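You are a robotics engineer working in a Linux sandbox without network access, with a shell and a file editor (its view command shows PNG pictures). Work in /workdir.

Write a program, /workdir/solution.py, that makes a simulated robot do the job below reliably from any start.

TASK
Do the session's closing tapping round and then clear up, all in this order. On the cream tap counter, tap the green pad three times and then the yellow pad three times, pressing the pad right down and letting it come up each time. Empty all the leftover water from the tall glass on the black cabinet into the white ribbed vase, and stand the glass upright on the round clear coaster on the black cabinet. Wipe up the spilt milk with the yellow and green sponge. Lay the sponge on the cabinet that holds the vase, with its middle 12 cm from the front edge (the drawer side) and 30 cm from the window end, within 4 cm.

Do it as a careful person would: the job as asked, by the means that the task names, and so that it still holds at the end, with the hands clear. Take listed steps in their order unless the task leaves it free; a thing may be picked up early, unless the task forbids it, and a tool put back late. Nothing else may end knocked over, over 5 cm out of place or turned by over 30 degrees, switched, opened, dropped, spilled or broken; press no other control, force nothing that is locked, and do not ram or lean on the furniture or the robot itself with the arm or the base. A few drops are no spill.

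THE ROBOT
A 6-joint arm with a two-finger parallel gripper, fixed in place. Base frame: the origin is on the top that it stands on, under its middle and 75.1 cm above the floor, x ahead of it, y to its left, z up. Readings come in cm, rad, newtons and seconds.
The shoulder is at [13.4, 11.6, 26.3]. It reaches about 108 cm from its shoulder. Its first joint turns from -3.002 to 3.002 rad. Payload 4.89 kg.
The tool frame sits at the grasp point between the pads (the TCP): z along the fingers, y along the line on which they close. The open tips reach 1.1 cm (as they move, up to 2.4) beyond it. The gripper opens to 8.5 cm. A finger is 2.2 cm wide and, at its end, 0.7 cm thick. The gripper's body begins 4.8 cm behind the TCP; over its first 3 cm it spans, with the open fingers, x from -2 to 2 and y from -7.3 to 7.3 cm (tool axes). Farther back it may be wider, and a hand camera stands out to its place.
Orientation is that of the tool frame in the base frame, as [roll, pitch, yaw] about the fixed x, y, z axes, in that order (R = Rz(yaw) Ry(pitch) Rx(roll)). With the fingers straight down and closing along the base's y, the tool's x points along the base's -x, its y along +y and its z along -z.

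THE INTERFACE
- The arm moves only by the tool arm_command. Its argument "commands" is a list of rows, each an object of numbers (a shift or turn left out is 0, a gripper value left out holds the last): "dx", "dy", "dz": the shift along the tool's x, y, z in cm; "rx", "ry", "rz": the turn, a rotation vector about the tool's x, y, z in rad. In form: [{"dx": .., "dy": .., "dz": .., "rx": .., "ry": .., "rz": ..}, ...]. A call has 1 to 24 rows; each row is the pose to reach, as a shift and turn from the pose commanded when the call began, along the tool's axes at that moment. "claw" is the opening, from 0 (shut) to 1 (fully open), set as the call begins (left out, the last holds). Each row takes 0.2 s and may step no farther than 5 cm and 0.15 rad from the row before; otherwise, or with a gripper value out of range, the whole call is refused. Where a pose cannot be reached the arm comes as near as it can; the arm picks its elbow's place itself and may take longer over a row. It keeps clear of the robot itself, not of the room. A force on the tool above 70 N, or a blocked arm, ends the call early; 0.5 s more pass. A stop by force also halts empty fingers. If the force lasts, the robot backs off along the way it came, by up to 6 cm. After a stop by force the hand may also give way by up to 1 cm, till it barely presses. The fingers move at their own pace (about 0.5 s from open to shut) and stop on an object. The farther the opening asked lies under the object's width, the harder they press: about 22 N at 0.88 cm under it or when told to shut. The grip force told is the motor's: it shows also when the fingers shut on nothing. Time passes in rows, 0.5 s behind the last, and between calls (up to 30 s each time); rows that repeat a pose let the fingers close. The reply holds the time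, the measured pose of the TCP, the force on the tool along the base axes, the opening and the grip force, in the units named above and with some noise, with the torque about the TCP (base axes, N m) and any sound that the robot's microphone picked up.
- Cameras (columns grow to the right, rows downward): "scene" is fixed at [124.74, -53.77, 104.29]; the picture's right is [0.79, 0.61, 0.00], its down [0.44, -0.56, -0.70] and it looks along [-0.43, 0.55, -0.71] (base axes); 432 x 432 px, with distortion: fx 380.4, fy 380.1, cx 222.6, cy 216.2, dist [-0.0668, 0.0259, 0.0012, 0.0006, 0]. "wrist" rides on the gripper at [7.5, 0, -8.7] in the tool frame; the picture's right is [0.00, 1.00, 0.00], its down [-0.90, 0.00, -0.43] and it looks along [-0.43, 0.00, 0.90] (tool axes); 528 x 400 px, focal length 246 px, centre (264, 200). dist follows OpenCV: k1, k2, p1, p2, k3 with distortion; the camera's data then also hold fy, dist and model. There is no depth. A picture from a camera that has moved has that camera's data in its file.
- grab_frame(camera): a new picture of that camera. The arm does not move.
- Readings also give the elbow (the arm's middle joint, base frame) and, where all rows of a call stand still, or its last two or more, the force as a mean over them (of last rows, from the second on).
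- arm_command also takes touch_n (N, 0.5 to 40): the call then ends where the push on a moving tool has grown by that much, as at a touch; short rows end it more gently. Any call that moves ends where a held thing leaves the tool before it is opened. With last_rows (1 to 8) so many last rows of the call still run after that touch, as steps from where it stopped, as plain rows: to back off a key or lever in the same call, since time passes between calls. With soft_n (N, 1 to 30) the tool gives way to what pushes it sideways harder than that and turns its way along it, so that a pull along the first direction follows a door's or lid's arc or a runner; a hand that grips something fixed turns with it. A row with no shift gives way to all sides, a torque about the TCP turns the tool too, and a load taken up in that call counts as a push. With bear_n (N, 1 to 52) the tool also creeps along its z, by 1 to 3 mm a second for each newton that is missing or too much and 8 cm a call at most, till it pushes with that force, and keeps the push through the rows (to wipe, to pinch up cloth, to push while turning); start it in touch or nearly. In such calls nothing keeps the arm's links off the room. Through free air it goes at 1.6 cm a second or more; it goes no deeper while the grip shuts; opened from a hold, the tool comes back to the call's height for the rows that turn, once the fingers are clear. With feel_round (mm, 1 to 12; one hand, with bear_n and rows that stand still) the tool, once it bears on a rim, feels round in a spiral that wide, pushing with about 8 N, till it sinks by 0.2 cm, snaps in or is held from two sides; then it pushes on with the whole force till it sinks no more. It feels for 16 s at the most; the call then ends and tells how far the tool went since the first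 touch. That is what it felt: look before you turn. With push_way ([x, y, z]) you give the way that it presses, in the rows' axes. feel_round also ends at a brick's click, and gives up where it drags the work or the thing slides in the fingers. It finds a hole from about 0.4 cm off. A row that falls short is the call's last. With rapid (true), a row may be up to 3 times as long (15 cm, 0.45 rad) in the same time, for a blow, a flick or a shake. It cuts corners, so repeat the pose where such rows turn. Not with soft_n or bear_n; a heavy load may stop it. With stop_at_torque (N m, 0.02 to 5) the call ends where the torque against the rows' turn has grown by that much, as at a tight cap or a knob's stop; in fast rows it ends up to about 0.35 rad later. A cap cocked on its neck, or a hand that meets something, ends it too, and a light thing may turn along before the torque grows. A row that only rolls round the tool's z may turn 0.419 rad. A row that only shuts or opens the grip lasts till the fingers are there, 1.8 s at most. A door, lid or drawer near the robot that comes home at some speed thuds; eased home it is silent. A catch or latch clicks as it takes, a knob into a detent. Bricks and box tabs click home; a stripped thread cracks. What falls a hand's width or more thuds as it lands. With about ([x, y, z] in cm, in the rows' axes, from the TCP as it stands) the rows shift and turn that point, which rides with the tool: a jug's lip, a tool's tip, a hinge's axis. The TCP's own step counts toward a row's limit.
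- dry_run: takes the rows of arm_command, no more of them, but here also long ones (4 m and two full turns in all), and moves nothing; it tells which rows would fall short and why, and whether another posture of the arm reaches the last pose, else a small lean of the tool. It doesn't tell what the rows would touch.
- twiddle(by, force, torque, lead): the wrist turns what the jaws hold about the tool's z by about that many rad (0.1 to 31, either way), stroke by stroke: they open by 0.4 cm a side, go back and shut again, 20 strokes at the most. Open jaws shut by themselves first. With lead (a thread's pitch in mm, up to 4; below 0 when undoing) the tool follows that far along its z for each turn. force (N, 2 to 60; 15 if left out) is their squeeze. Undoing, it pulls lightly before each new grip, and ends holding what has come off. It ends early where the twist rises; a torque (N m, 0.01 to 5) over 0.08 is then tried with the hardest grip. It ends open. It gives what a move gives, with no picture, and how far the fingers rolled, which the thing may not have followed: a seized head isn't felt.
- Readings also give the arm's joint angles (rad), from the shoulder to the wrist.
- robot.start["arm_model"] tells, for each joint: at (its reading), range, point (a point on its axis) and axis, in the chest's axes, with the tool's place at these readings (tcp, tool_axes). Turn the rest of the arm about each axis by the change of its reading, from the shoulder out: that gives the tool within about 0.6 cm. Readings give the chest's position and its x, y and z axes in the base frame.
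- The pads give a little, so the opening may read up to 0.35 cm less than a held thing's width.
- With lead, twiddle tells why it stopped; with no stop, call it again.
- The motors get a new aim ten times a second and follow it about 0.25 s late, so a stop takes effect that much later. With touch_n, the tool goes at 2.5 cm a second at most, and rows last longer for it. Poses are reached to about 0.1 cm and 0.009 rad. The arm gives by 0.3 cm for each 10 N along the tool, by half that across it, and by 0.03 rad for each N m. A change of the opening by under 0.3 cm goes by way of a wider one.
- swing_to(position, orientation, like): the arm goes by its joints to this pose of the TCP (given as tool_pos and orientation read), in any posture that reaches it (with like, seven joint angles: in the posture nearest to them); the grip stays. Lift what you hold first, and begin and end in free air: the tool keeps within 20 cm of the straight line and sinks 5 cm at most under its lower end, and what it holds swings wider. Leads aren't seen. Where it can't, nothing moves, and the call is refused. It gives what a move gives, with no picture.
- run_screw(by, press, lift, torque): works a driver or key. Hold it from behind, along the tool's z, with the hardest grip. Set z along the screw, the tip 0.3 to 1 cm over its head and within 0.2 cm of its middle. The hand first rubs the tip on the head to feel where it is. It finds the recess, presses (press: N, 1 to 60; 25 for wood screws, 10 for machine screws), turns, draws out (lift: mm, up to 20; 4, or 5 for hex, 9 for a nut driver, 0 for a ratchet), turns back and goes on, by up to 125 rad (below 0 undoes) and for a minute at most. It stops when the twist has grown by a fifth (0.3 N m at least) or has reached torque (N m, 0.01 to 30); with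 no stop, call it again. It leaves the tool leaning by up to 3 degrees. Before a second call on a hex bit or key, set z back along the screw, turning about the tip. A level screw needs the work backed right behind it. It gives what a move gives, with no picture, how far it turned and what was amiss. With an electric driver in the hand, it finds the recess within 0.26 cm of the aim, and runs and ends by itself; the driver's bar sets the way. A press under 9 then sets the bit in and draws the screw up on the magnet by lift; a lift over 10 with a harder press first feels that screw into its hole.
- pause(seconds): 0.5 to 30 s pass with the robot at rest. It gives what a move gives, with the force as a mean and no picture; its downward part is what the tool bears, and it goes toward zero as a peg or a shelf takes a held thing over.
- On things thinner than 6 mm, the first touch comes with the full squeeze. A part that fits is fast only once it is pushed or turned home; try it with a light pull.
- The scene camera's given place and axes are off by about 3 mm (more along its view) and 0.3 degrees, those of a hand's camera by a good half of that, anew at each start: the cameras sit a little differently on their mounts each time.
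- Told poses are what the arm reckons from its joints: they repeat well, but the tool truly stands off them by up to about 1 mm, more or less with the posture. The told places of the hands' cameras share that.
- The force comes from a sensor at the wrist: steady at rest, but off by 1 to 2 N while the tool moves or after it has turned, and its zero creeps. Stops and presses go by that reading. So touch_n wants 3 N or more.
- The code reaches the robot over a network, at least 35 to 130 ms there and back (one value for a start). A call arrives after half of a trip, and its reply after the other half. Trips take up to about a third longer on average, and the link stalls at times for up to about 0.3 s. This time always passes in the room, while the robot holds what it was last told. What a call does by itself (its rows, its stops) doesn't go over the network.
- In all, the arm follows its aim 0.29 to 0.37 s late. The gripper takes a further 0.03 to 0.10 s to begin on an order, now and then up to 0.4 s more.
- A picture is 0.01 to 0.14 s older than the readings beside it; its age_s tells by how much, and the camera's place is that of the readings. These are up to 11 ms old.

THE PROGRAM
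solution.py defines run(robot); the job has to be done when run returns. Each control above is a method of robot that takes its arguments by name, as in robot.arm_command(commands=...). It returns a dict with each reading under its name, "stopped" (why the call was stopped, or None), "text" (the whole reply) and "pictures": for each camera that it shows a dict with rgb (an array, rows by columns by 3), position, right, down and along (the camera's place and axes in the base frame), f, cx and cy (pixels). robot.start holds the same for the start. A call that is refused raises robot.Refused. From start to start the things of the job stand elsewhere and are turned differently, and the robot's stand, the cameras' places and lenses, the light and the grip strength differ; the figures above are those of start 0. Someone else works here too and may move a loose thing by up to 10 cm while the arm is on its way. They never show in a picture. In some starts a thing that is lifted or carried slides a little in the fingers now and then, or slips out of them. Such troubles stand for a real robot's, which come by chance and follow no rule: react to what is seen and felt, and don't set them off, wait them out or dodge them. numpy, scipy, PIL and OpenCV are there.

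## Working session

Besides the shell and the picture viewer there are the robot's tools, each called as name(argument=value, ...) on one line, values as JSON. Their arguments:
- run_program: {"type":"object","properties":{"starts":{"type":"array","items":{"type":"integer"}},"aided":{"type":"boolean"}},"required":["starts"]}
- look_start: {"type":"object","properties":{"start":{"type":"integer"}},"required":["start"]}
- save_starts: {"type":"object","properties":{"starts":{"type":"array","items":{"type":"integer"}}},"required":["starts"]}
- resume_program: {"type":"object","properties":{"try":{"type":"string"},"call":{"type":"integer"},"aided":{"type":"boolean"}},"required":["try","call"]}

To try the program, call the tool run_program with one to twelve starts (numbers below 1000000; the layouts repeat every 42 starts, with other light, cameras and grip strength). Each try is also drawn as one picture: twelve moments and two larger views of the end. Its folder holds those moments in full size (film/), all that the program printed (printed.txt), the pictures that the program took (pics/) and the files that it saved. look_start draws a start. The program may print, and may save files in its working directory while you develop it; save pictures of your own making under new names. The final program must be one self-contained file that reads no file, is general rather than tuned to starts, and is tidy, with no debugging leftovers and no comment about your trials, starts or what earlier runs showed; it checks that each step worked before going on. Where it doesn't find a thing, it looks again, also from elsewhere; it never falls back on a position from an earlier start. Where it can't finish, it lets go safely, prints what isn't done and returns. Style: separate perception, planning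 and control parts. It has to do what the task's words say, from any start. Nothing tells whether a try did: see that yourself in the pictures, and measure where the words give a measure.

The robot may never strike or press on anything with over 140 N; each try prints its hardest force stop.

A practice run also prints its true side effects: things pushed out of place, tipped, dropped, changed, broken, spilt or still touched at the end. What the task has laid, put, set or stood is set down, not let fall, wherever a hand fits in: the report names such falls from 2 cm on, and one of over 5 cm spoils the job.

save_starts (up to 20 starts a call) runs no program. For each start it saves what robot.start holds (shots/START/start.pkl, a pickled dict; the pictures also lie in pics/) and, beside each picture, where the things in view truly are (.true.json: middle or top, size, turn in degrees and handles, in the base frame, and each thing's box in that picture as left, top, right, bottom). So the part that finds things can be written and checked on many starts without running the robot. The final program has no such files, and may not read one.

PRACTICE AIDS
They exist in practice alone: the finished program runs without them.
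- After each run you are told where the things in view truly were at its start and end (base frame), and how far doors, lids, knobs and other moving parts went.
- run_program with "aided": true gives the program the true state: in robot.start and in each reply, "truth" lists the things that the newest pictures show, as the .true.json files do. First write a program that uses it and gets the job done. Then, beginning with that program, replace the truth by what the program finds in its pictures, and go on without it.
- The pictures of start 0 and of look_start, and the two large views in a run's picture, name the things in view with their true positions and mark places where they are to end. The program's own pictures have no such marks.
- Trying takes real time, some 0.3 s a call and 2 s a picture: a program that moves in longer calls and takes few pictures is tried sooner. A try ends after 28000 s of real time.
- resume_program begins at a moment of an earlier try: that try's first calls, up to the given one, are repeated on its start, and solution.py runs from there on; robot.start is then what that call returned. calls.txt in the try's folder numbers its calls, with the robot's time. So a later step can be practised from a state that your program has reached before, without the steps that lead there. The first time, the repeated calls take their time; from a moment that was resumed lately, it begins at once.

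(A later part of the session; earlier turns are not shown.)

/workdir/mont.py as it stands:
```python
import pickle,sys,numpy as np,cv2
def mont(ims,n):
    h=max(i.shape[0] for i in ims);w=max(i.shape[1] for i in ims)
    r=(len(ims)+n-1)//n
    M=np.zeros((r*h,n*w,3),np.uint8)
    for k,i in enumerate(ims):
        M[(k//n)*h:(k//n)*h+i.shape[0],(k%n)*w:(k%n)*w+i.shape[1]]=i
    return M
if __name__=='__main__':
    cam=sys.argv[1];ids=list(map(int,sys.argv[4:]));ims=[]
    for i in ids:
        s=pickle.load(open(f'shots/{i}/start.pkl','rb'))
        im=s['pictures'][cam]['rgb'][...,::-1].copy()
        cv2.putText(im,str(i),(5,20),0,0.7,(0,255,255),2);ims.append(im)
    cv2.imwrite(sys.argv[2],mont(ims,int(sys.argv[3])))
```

View /workdir/tmp/a.png

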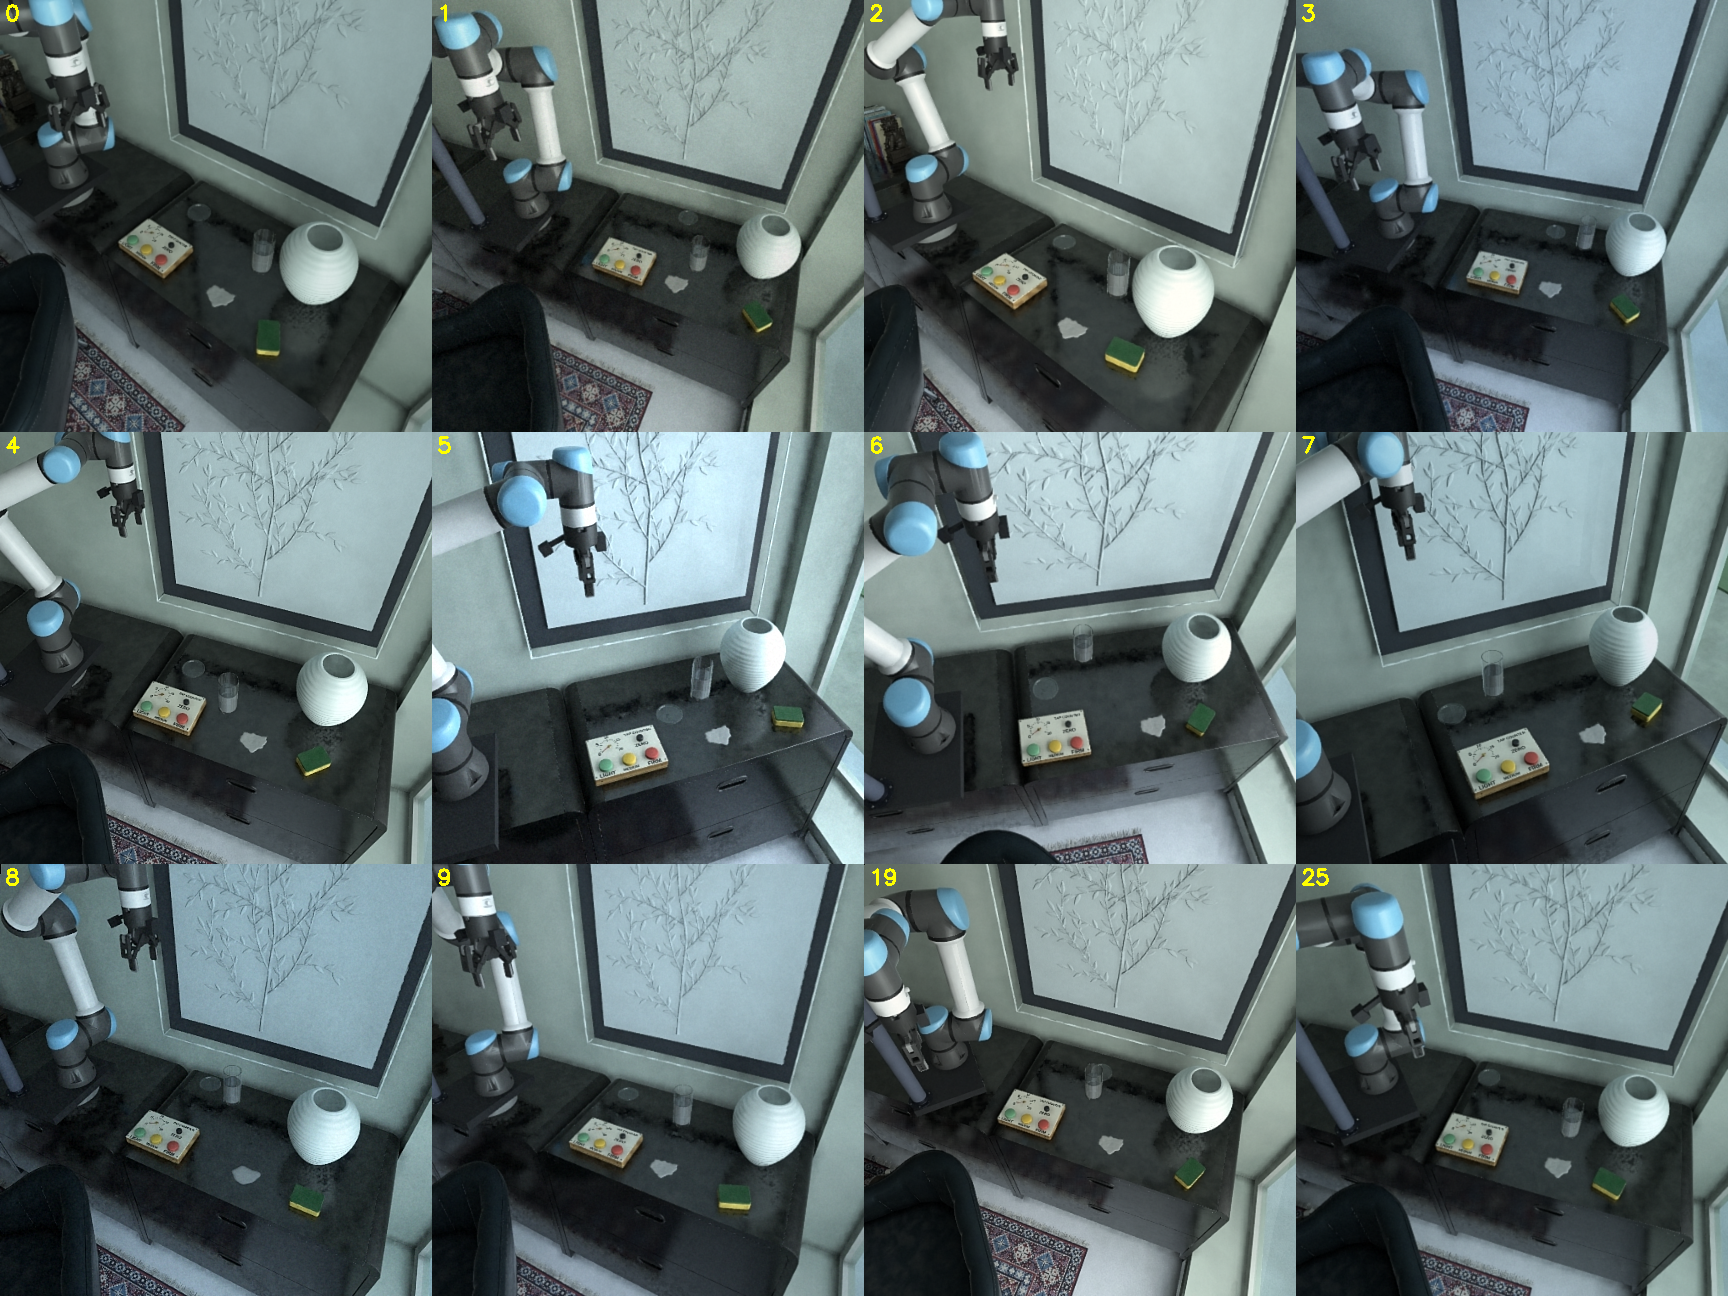

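View /workdir/tmp/b.png

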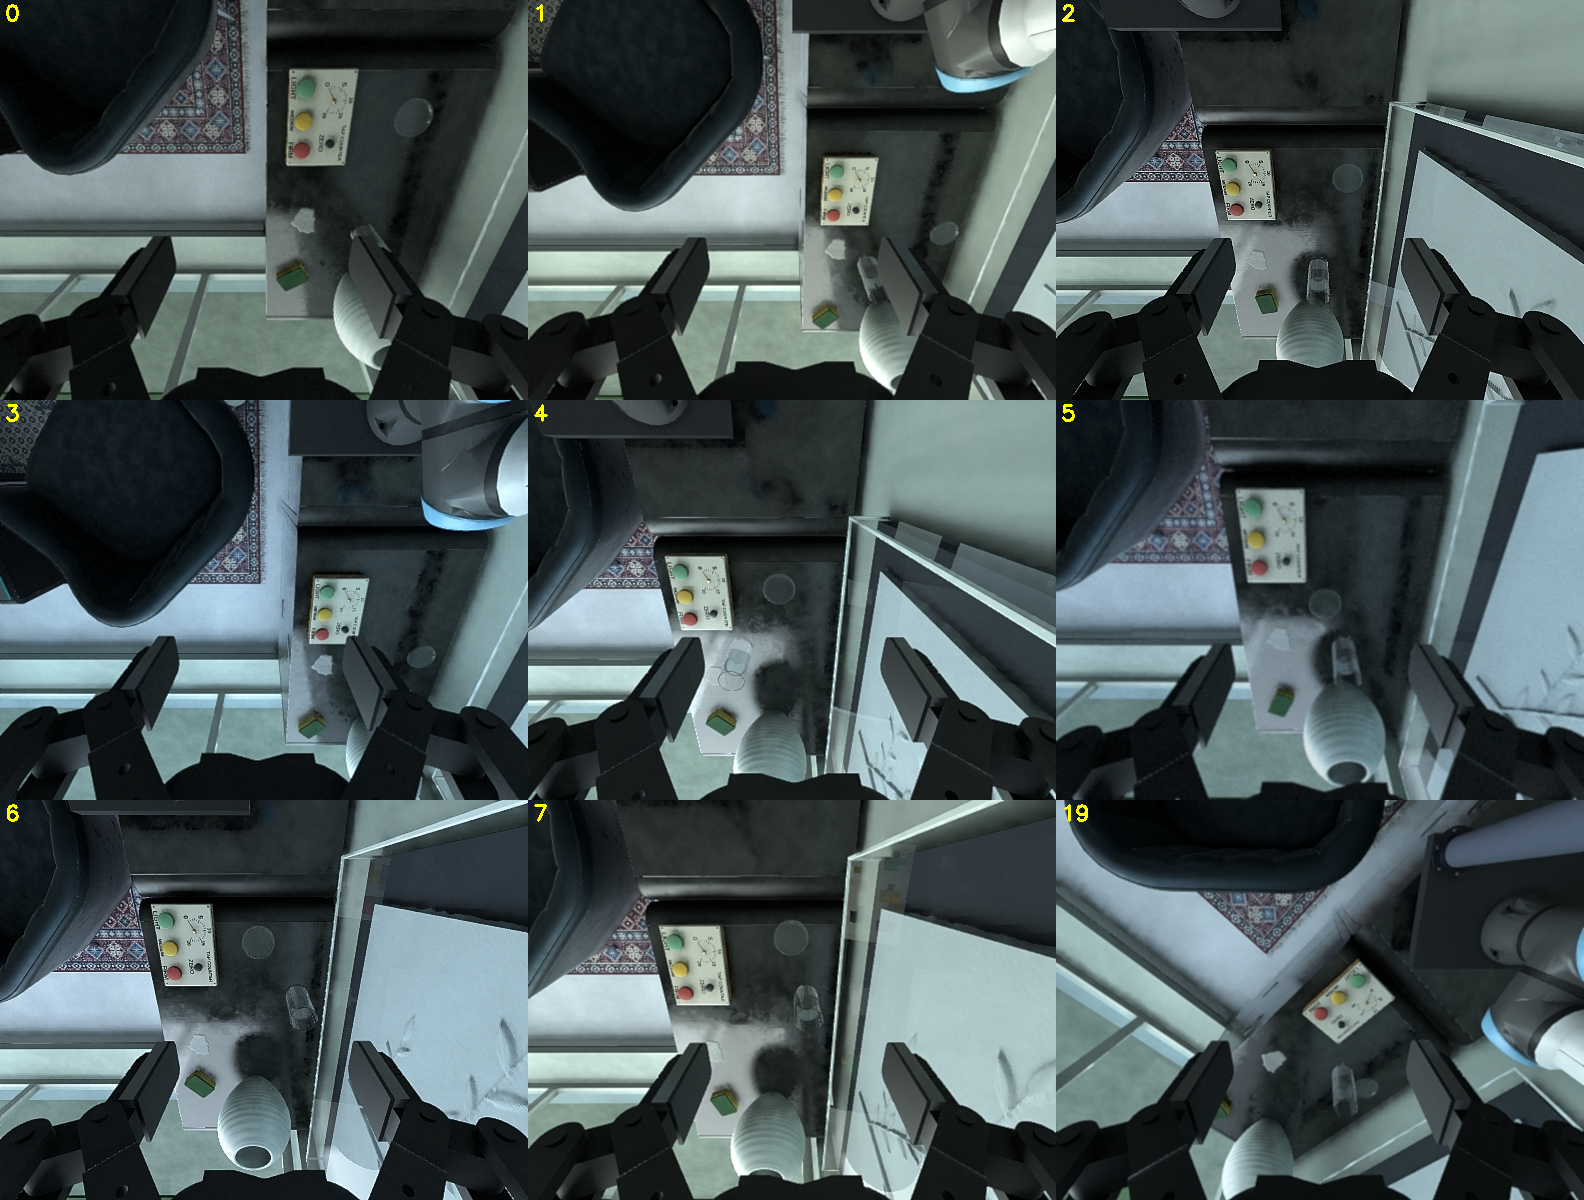

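View /workdir/tmp/c.png

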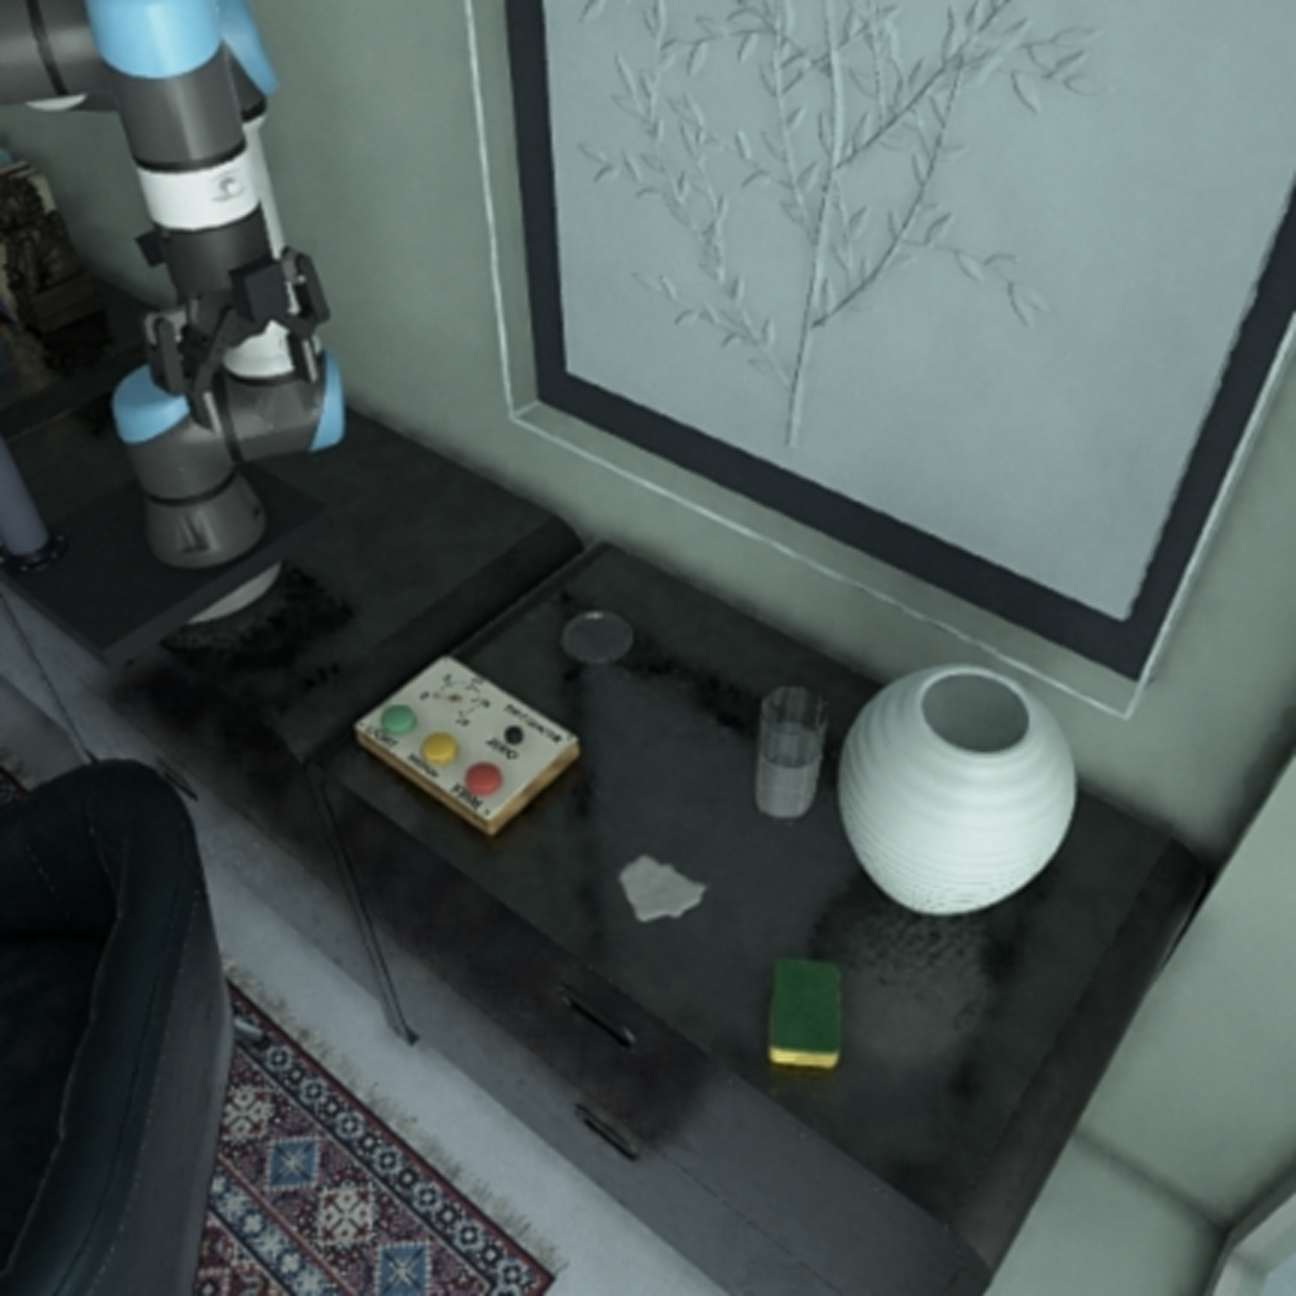

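look_start(start=19)

```text
clock: 0.0
tool_pos: [4.45, -43.3, 57.47]
orientation: [-3.142, 0.0, 3.141]
force: [0.0, 0.0, 0.0]
wrist_torque: [0.0, 0.0, 0.0]
finger_gap: 8.51
grip_force: 0.0
joint angles: [-1.922, -0.134, 0.0, 1.36, 1.225, 1.571, -1.922]
elbow: [8.6, 5.1, 68.39]
chest position: [-0.0, -0.0, 26.3]
chest axes: [[1.0, 0.0004, 0.0], [-0.0004, 1.0, 0.0], [0.0, 0.0, 1.0]]
pictures: runs/005_start19/pics/000_scene.png, runs/005_start19/pics/000_wrist.png
```

```bash
cd /workdir; python3 mont.py scene tmp/a.png 4 10 11 12 13 14 15 16 17 18 20 21 22 23 24 26 27; python3 mont.py scene tmp/b.png 4 28 29 30 31 32 33 34 35 36 37 38 39 40 41 42 43; python3 -c "
import pickle,numpy as np
for i in range(60):
    s=pickle.load(open(f'shots/{i}/start.pkl','rb'))
    p=s['pictures']['scene'];w=s['pictures']['wrist']
    print(i,p['position'],p['along'],p['f'],p['rgb'].shape,p.get('dist'),'|',w['f'],w.get('dist'),w['rgb'].shape,np.round(w['position']-np.array(s['tool_pos']),2),w['along'],s['orientation'],s['chest position'])
"; ls runs runs/*
```

```text
0 [124.74 -53.77 104.29] [-0.4324  0.5549 -0.7107] 380.4 (432, 432, 3) [-0.0668  0.0259  0.0012  0.0006  0.    ] | 245.8 None (400, 528, 3) [-7.51  0.11  8.74] [ 0.4308  0.0017 -0.9024] [3.14, 0.0, 3.14] [-0.02, 0.01, 26.3]
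1 [ 95.26 -68.98 105.22] [-0.2645  0.6386 -0.7227] 306.4 (432, 432, 3) [-0.0668  0.0259  0.0012  0.0006  0.    ] | 245.8 None (400, 528, 3) [-7.43  0.08  8.75] [ 4.313e-01 -6.000e-04 -9.022e-01] [3.141, 0.0, 3.141] [-0.01, 0.01, 26.3]
2 [135.22 -56.69  88.73] [-0.5459  0.6431 -0.537 ] 370.3 (432, 432, 3) [-0.0668  0.0259  0.0012  0.0006  0.    ] | 245.8 None (400, 528, 3) [-7.62 -0.08  8.74] [ 4.332e-01 -3.000e-04 -9.013e-01] [-3.141, 0.004, -3.142] [-0.01, -0.0, 26.3]
3 [ 85.2  -79.19 102.39] [-0.2074  0.7258 -0.6559] 305.7 (432, 432, 3) [-0.0668  0.0259  0.0012  0.0006  0.    ] | 245.8 None (400, 528, 3) [-7.58  0.05  8.74] [ 4.310e-01 -8.000e-04 -9.024e-01] [-3.141, 0.0, 3.142] [-0.01, 0.01, 26.3]
4 [ 95.79 -63.27 108.95] [-0.2581  0.6551 -0.7101] 360.7 (432, 432, 3) [-0.0668  0.0259  0.0012  0.0006  0.    ] | 245.8 None (400, 528, 3) [-7.61 -0.1   8.75] [ 0.43    0.0018 -0.9029] [3.14, 0.0, -3.141] [-0.0, -0.02, 26.31]
5 [ 36.59 -71.29  95.43] [ 0.2472  0.7644 -0.5954] 374.9 (432, 432, 3) [-0.0668  0.0259  0.0012  0.0006  0.    ] | 245.8 None (400, 528, 3) [-7.58  0.09  8.73] [ 4.312e-01  1.000e-04 -9.023e-01] [3.14, 0.0, 3.141] [-0.0, 0.01, 26.31]
6 [ 45.32 -54.11 123.51] [ 0.0998  0.5611 -0.8217] 387.7 (432, 432, 3) [-0.0668  0.0259  0.0012  0.0006  0.    ] | 245.8 None (400, 528, 3) [-7.41  0.    8.75] [ 4.299e-01 -9.000e-04 -9.029e-01] [3.142, 0.0, -3.142] [-0.0, -0.01, 26.3]
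7 [ 26.55 -66.46  94.04] [ 0.3371  0.7333 -0.5904] 401.0 (432, 432, 3) [-0.0668  0.0259  0.0012  0.0006  0.    ] | 245.8 None (400, 528, 3) [-7.59 -0.08  8.76] [ 0.4296  0.0014 -0.903 ] [-3.141, 0.0, -3.142] [-0.01, 0.01, 26.29]
8 [105.31 -69.6  100.58] [-0.331   0.6764 -0.6579] 351.3 (432, 432, 3) [-0.0668  0.0259  0.0012  0.0006  0.    ] | 245.8 None (400, 528, 3) [-7.56 -0.07  8.74] [ 0.4307  0.0013 -0.9024] [3.142, 0.0, -3.14] [0.01, -0.0, 26.3]
9 [114.09 -72.99  88.61] [-0.36    0.7457 -0.5607] 339.7 (432, 432, 3) [-0.0668  0.0259  0.0012  0.0006  0.    ] | 245.8 None (400, 528, 3) [-7.43 -0.01  8.73] [ 0.4315 -0.0011 -0.9021] [-3.14, 0.0, -3.142] [-0.01, 0.01, 26.29]
10 [ 87.63 -64.94 105.15] [-0.1367  0.7052 -0.6957] 345.4 (432, 432, 3) [-0.0668  0.0259  0.0012  0.0006  0.    ] | 245.8 None (400, 528, 3) [-7.62  0.    8.76] [ 4.306e-01  1.000e-04 -9.026e-01] [-3.142, 0.0, 3.141] [0.0, -0.0, 26.31]
11 [143.51 -22.15 110.11] [-0.5647  0.2916 -0.772 ] 413.3 (432, 432, 3) [-0.0668  0.0259  0.0012  0.0006  0.    ] | 245.8 None (400, 528, 3) [-7.46  0.11  8.73] [ 4.312e-01 -1.000e-04 -9.023e-01] [3.141, 0.0, 3.141] [-0.0, 0.0, 26.29]
12 [  7.85 -68.67  87.41] [ 0.4803  0.694  -0.5364] 392.9 (432, 432, 3) [-0.0668  0.0259  0.0012  0.0006  0.    ] | 245.8 None (400, 528, 3) [-7.43 -0.07  8.73] [ 4.308e-01 -3.000e-04 -9.024e-01] [3.141, 0.0, 3.142] [0.0, 0.0, 26.29]
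13 [ 77.66 -55.   113.8 ] [-0.0528  0.6411 -0.7657] 341.6 (432, 432, 3) [-0.0668  0.0259  0.0012  0.0006  0.    ] | 245.8 None (400, 528, 3) [-7.53  0.06  8.76] [ 0.4286  0.0012 -0.9035] [3.14, -0.002, -3.14] [0.0, 0.01, 26.3]
14 [141.22 -30.92 106.95] [-0.5662  0.3725 -0.7353] 405.5 (432, 432, 3) [-0.0668  0.0259  0.0012  0.0006  0.    ] | 245.8 None (400, 528, 3) [-7.63  0.01  8.77] [ 4.313e-01  4.000e-04 -9.021e-01] [3.142, 0.0, 3.141] [-0.0, 0.0, 26.31]
15 [ 43.69 -83.67  94.86] [ 0.1212  0.8242 -0.5531] 413.5 (432, 432, 3) [-0.0668  0.0259  0.0012  0.0006  0.    ] | 245.8 None (400, 528, 3) [-7.41  0.04  8.75] [ 4.305e-01  2.000e-04 -9.026e-01] [3.141, 0.0, -3.141] [0.0, -0.01, 26.31]
16 [ 66.41 -80.93 143.98] [-0.0224  0.6362 -0.7712] 487.6 (432, 432, 3) [-0.0668  0.0259  0.0012  0.0006  0.    ] | 245.8 None (400, 528, 3) [-7.4  -0.07  8.71] [ 4.304e-01  8.000e-04 -9.027e-01] [-3.141, 0.0, -3.142] [0.01, -0.0, 26.3]
17 [ 44.18 -70.07  97.97] [ 0.1981  0.7619 -0.6167] 401.1 (432, 432, 3) [-0.0668  0.0259  0.0012  0.0006  0.    ] | 245.8 None (400, 528, 3) [-7.43  0.08  8.73] [ 0.4318 -0.0017 -0.9019] [-3.142, 0.002, 3.141] [-0.0, 0.01, 26.33]
18 [143.55  13.43 118.27] [-0.5963 -0.0522 -0.8011] 312.2 (432, 432, 3) [-0.0668  0.0259  0.0012  0.0006  0.    ] | 245.8 None (400, 528, 3) [-7.59  0.06  8.77] [ 4.309e-01  4.000e-04 -9.024e-01] [3.142, 0.0, -3.142] [0.01, 0.0, 26.3]
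19 [  17.85 -110.44  120.5 ] [ 0.2525  0.5423 -0.8014] 357.4 (432, 432, 3) [-0.0668  0.0259  0.0012  0.0006  0.    ] | 245.8 None (400, 528, 3) [-7.51 -0.08  8.76] [ 4.294e-01  9.000e-04 -9.031e-01] [-3.142, 0.0, 3.141] [-0.0, -0.0, 26.3]
20 [111.34 -71.88  90.3 ] [-0.3672  0.7244 -0.5835] 351.7 (432, 432, 3) [-0.0668  0.0259  0.0012  0.0006  0.    ] | 245.8 None (400, 528, 3) [-7.49 -0.1   8.74] [ 4.309e-01 -3.000e-04 -9.025e-01] [-3.14, 0.0, -3.14] [-0.0, -0.01, 26.31]
21 [ 61.88 -85.98 100.15] [-0.0257  0.8157 -0.5779] 393.9 (432, 432, 3) [-0.0668  0.0259  0.0012  0.0006  0.    ] | 245.8 None (400, 528, 3) [-7.56  0.07  8.75] [ 4.306e-01  2.000e-04 -9.025e-01] [3.141, 0.0, 3.14] [0.03, -0.0, 26.31]
22 [136.46  -5.27 122.91] [-0.5467  0.0829 -0.8332] 353.3 (432, 432, 3) [-0.0668  0.0259  0.0012  0.0006  0.    ] | 245.8 None (400, 528, 3) [-7.41 -0.08  8.74] [ 0.4281 -0.0013 -0.9038] [3.141, 0.0, 3.142] [0.0, -0.0, 26.29]
23 [ 92.43 -48.43 123.91] [-0.2197  0.4749 -0.8522] 361.1 (432, 432, 3) [-0.0668  0.0259  0.0012  0.0006  0.    ] | 245.8 None (400, 528, 3) [-7.46  0.08  8.75] [ 0.4311 -0.001  -0.9023] [3.141, 0.0, -3.142] [0.01, -0.0, 26.31]
24 [ 85.49 -67.34 107.47] [-0.2345  0.6917 -0.683 ] 352.6 (432, 432, 3) [-0.0668  0.0259  0.0012  0.0006  0.    ] | 245.8 None (400, 528, 3) [-7.61 -0.02  8.76] [ 4.310e-01 -8.000e-04 -9.024e-01] [-3.14, 0.002, -3.141] [0.0, 0.01, 26.31]
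25 [   9.93 -107.44  112.47] [ 0.3187  0.5881 -0.7434] 365.5 (432, 432, 3) [-0.0668  0.0259  0.0012  0.0006  0.    ] | 245.8 None (400, 528, 3) [-7.59  0.04  8.75] [ 4.314e-01  2.000e-04 -9.021e-01] [-3.141, 0.0, -3.14] [-0.0, -0.0, 26.27]
26 [119.95 -29.11 120.28] [-0.4081  0.3403 -0.8471] 412.1 (432, 432, 3) [-0.0668  0.0259  0.0012  0.0006  0.    ] | 245.8 None (400, 528, 3) [-7.54  0.11  8.73] [ 0.4299  0.0019 -0.9028] [3.141, 0.0, 3.142] [0.01, 0.0, 26.29]
27 [103.14 -62.35 102.78] [-0.3173  0.6704 -0.6707] 352.3 (432, 432, 3) [-0.0668  0.0259  0.0012  0.0006  0.    ] | 245.8 None (400, 528, 3) [-7.52  0.1   8.78] [ 4.304e-01  4.000e-04 -9.027e-01] [3.141, 0.0, -3.141] [0.02, -0.02, 26.31]
28 [ 70.84 -50.42 123.33] [-0.0516  0.5543 -0.8307] 355.4 (432, 432, 3) [-0.0668  0.0259  0.0012  0.0006  0.    ] | 245.8 None (400, 528, 3) [-7.64  0.02  8.72] [ 4.323e-01 -3.000e-04 -9.018e-01] [3.141, 0.002, -3.142] [0.02, -0.01, 26.29]
29 [ 50.71 -46.95 120.27] [ 0.1666  0.5491 -0.819 ] 390.3 (432, 432, 3) [-0.0668  0.0259  0.0012  0.0006  0.    ] | 245.8 None (400, 528, 3) [-7.38  0.04  8.74] [ 4.292e-01  3.000e-04 -9.032e-01] [-3.142, 0.0, 3.142] [-0.01, 0.0, 26.3]
30 [142.48 -30.77 106.81] [-0.5476  0.374  -0.7485] 416.9 (432, 432, 3) [-0.0668  0.0259  0.0012  0.0006  0.    ] | 245.8 None (400, 528, 3) [-7.59  0.06  8.75] [ 0.4312  0.     -0.9023] [3.141, 0.0, 3.142] [0.01, 0.0, 26.29]
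31 [ 74.86 -68.96 109.75] [-0.1218  0.6839 -0.7193] 351.0 (432, 432, 3) [-0.0668  0.0259  0.0012  0.0006  0.    ] | 245.8 None (400, 528, 3) [-7.46 -0.08  8.74] [ 4.308e-01 -2.000e-04 -9.025e-01] [3.142, 0.0, 3.141] [0.0, 0.01, 26.3]
32 [111.03 -44.18 118.95] [-0.3377  0.4643 -0.8188] 361.4 (432, 432, 3) [-0.0668  0.0259  0.0012  0.0006  0.    ] | 245.8 None (400, 528, 3) [-7.59 -0.04  8.77] [ 4.308e-01 -8.000e-04 -9.024e-01] [3.141, 0.0, -3.142] [0.02, 0.01, 26.3]
33 [ 74.71 -76.83  97.56] [-0.0788  0.7972 -0.5985] 369.2 (432, 432, 3) [-0.0668  0.0259  0.0012  0.0006  0.    ] | 245.8 None (400, 528, 3) [-7.6   0.01  8.73] [ 4.289e-01  6.000e-04 -9.034e-01] [-3.142, 0.0, -3.142] [0.01, -0.01, 26.3]
34 [ 70.02 -58.11 119.37] [ 0.0086  0.6235 -0.7818] 370.8 (432, 432, 3) [-0.0668  0.0259  0.0012  0.0006  0.    ] | 245.8 None (400, 528, 3) [-7.4  -0.02  8.76] [ 4.302e-01  1.000e-04 -9.028e-01] [3.142, 0.0, -3.141] [0.0, 0.0, 26.3]
35 [ 19.09 -59.01 106.97] [ 0.3912  0.6076 -0.6912] 394.6 (432, 432, 3) [-0.0668  0.0259  0.0012  0.0006  0.    ] | 245.8 None (400, 528, 3) [-7.46 -0.13  8.74] [ 0.43    0.0019 -0.9028] [3.141, 0.002, 3.141] [-0.01, 0.01, 26.31]
36 [133.81 -29.56 103.  ] [-0.5692  0.4103 -0.7125] 353.5 (432, 432, 3) [-0.0668  0.0259  0.0012  0.0006  0.    ] | 245.8 None (400, 528, 3) [-7.48 -0.06  8.77] [ 0.4297 -0.0013 -0.9029] [-3.142, 0.0, -3.141] [0.02, 0.0, 26.29]
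37 [100.45 -55.37 117.57] [-0.3141  0.4746 -0.8222] 373.3 (432, 432, 3) [-0.0668  0.0259  0.0012  0.0006  0.    ] | 245.8 None (400, 528, 3) [-7.51 -0.11  8.74] [ 0.4315  0.     -0.9021] [-3.141, 0.0, 3.141] [-0.0, -0.0, 26.31]
38 [ 54.69 -53.76 120.79] [ 0.0606  0.5973 -0.7997] 376.1 (432, 432, 3) [-0.0668  0.0259  0.0012  0.0006  0.    ] | 245.8 None (400, 528, 3) [-7.57 -0.08  8.75] [ 4.292e-01 -2.000e-04 -9.032e-01] [3.142, 0.0, 3.141] [0.02, 0.0, 26.31]
39 [ 80.59 -82.95 142.17] [-0.1412  0.619  -0.7726] 460.5 (432, 432, 3) [-0.0668  0.0259  0.0012  0.0006  0.    ] | 245.8 None (400, 528, 3) [-7.5   0.13  8.76] [ 0.4293  0.001  -0.9032] [3.141, -0.002, -3.14] [0.0, -0.01, 26.28]
40 [ 84.82 -60.72 111.94] [-0.1218  0.6396 -0.759 ] 332.9 (432, 432, 3) [-0.0668  0.0259  0.0012  0.0006  0.    ] | 245.8 None (400, 528, 3) [-7.43 -0.03  8.76] [ 0.4306  0.     -0.9025] [-3.141, 0.0, 3.142] [-0.01, -0.0, 26.29]
41 [ 92.26 -87.64 119.51] [-0.3328  0.4398 -0.8342] 359.2 (432, 432, 3) [-0.0668  0.0259  0.0012  0.0006  0.    ] | 245.8 None (400, 528, 3) [-7.39  0.01  8.74] [ 4.312e-01  3.000e-04 -9.023e-01] [-3.141, 0.002, 3.141] [-0.0, 0.01, 26.29]
42 [120.9  -52.86 105.46] [-0.4193  0.5661 -0.7097] 374.3 (432, 432, 3) [-0.0668  0.0259  0.0012  0.0006  0.    ] | 245.8 None (400, 528, 3) [-7.5  -0.09  8.73] [ 4.305e-01 -5.000e-04 -9.026e-01] [3.142, 0.0, -3.141] [-0.0, 0.01, 26.3]
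43 [ 16.98 -91.91 115.66] [ 0.3677  0.6962 -0.6164] 495.5 (432, 432, 3) [-0.0668  0.0259  0.0012  0.0006  0.    ] | 245.8 None (400, 528, 3) [-7.56  0.02  8.76] [ 0.4297 -0.002  -0.903 ] [3.141, 0.0, -3.141] [0.02, 0.0, 26.31]
44 [136.24  -5.07 119.69] [-0.5664  0.2059 -0.798 ] 358.8 (432, 432, 3) [-0.0668  0.0259  0.0012  0.0006  0.    ] | 245.8 None (400, 528, 3) [-7.56  0.05  8.74] [ 0.428   0.0014 -0.9037] [3.142, -0.002, -3.14] [-0.01, 0.02, 26.32]
45 [132.68 -23.1  115.9 ] [-0.5017  0.2389 -0.8314] 411.7 (432, 432, 3) [-0.0668  0.0259  0.0012  0.0006  0.    ] | 245.8 None (400, 528, 3) [-7.53  0.1   8.75] [ 0.4295 -0.0012 -0.9031] [-3.141, 0.0, -3.142] [-0.01, 0.01, 26.3]
46 [ 97.14 -75.52  93.61] [-0.2706  0.7629 -0.5872] 354.9 (432, 432, 3) [-0.0668  0.0259  0.0012  0.0006  0.    ] | 245.8 None (400, 528, 3) [-7.5  -0.08  8.75] [ 4.285e-01 -6.000e-04 -9.035e-01] [-3.142, -0.002, -3.14] [0.01, -0.02, 26.3]
47 [ 66.4  -85.97 100.08] [-0.0603  0.8131 -0.579 ] 356.3 (432, 432, 3) [-0.0668  0.0259  0.0012  0.0006  0.    ] | 245.8 None (400, 528, 3) [-7.56  0.06  8.74] [ 0.4307 -0.     -0.9025] [-3.141, 0.0, -3.142] [-0.01, -0.0, 26.31]
48 [102.82 -73.77  98.06] [-0.3423  0.695  -0.6323] 355.8 (432, 432, 3) [-0.0668  0.0259  0.0012  0.0006  0.    ] | 245.8 None (400, 528, 3) [-7.49 -0.1   8.77] [ 4.295e-01 -2.000e-04 -9.031e-01] [-3.142, 0.0, -3.141] [-0.01, 0.01, 26.31]
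49 [141.15 -37.78 100.82] [-0.5825  0.4759 -0.6589] 403.9 (432, 432, 3) [-0.0668  0.0259  0.0012  0.0006  0.    ] | 245.8 None (400, 528, 3) [-7.61 -0.01  8.75] [ 4.306e-01 -6.000e-04 -9.025e-01] [-3.142, 0.0, 3.141] [0.01, 0.01, 26.31]
50 [ 75.05 -53.47 123.12] [-0.0956  0.5271 -0.8444] 347.7 (432, 432, 3) [-0.0668  0.0259  0.0012  0.0006  0.    ] | 245.8 None (400, 528, 3) [-7.55  0.12  8.75] [ 0.4305 -0.0032 -0.9026] [-3.14, 0.002, 3.14] [0.01, 0.02, 26.31]
51 [ 79.53 -68.48 102.35] [-0.0775  0.7492 -0.6578] 346.0 (432, 432, 3) [-0.0668  0.0259  0.0012  0.0006  0.    ] | 245.8 None (400, 528, 3) [-7.57  0.    8.72] [ 4.304e-01  6.000e-04 -9.027e-01] [3.14, 0.0, -3.141] [-0.01, 0.01, 26.3]
52 [ 33.42 -98.14 111.06] [ 0.2552  0.7766 -0.576 ] 530.5 (432, 432, 3) [-0.0668  0.0259  0.0012  0.0006  0.    ] | 245.8 None (400, 528, 3) [-7.56 -0.04  8.76] [ 0.4261  0.0011 -0.9046] [3.14, -0.004, 3.138] [-0.01, 0.0, 26.31]
53 [ 95.78 -63.74 116.82] [-0.2145  0.5789 -0.7867] 359.7 (432, 432, 3) [-0.0668  0.0259  0.0012  0.0006  0.    ] | 245.8 None (400, 528, 3) [-7.48 -0.05  8.74] [ 0.4315 -0.0022 -0.9021] [-3.14, 0.0, 3.14] [0.01, -0.01, 26.28]
54 [ 59.74 -75.27 104.74] [-0.0131  0.7458 -0.6661] 367.3 (432, 432, 3) [-0.0668  0.0259  0.0012  0.0006  0.    ] | 245.8 None (400, 528, 3) [-7.55 -0.09  8.73] [ 0.4337 -0.0013 -0.9011] [3.141, 0.004, 3.142] [-0.01, 0.0, 26.31]
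55 [128.77 -34.49 119.36] [-0.4678  0.3267 -0.8212] 338.2 (432, 432, 3) [-0.0668  0.0259  0.0012  0.0006  0.    ] | 245.8 None (400, 528, 3) [-7.57 -0.04  8.74] [ 4.301e-01  7.000e-04 -9.027e-01] [-3.141, 0.0, 3.141] [0.01, -0.01, 26.32]
56 [106.39 -42.46 121.42] [-0.3053  0.4487 -0.8399] 374.9 (432, 432, 3) [-0.0668  0.0259  0.0012  0.0006  0.    ] | 245.8 None (400, 528, 3) [-7.48  0.08  8.74] [ 4.320e-01 -1.000e-04 -9.018e-01] [-3.142, 0.0, 3.141] [-0.0, -0.0, 26.29]
57 [126.55 -68.43  89.04] [-0.4706  0.6962 -0.5421] 363.0 (432, 432, 3) [-0.0668  0.0259  0.0012  0.0006  0.    ] | 245.8 None (400, 528, 3) [-7.58  0.06  8.73] [ 4.320e-01 -9.000e-04 -9.019e-01] [-3.14, 0.0, -3.141] [0.01, 0.0, 26.31]
58 [135.31 -64.9  137.34] [-0.4029  0.4908 -0.7725] 479.0 (432, 432, 3) [-0.0668  0.0259  0.0012  0.0006  0.    ] | 245.8 None (400, 528, 3) [-7.38 -0.02  8.79] [ 4.293e-01  5.000e-04 -9.031e-01] [3.141, -0.002, 3.142] [0.0, 0.01, 26.32]
59 [144.74 -31.31 106.67] [-0.5824  0.4331 -0.6879] 420.0 (432, 432, 3) [-0.0668  0.0259  0.0012  0.0006  0.    ] | 245.8 None (400, 528, 3) [-7.44  0.07  8.75] [ 4.309e-01 -9.000e-04 -9.024e-01] [3.141, 0.0, -3.141] [0.01, 0.0, 26.29]
runs:
002_start1
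005_start19

runs/002_start1:
pics

runs/005_start19:
pics
```

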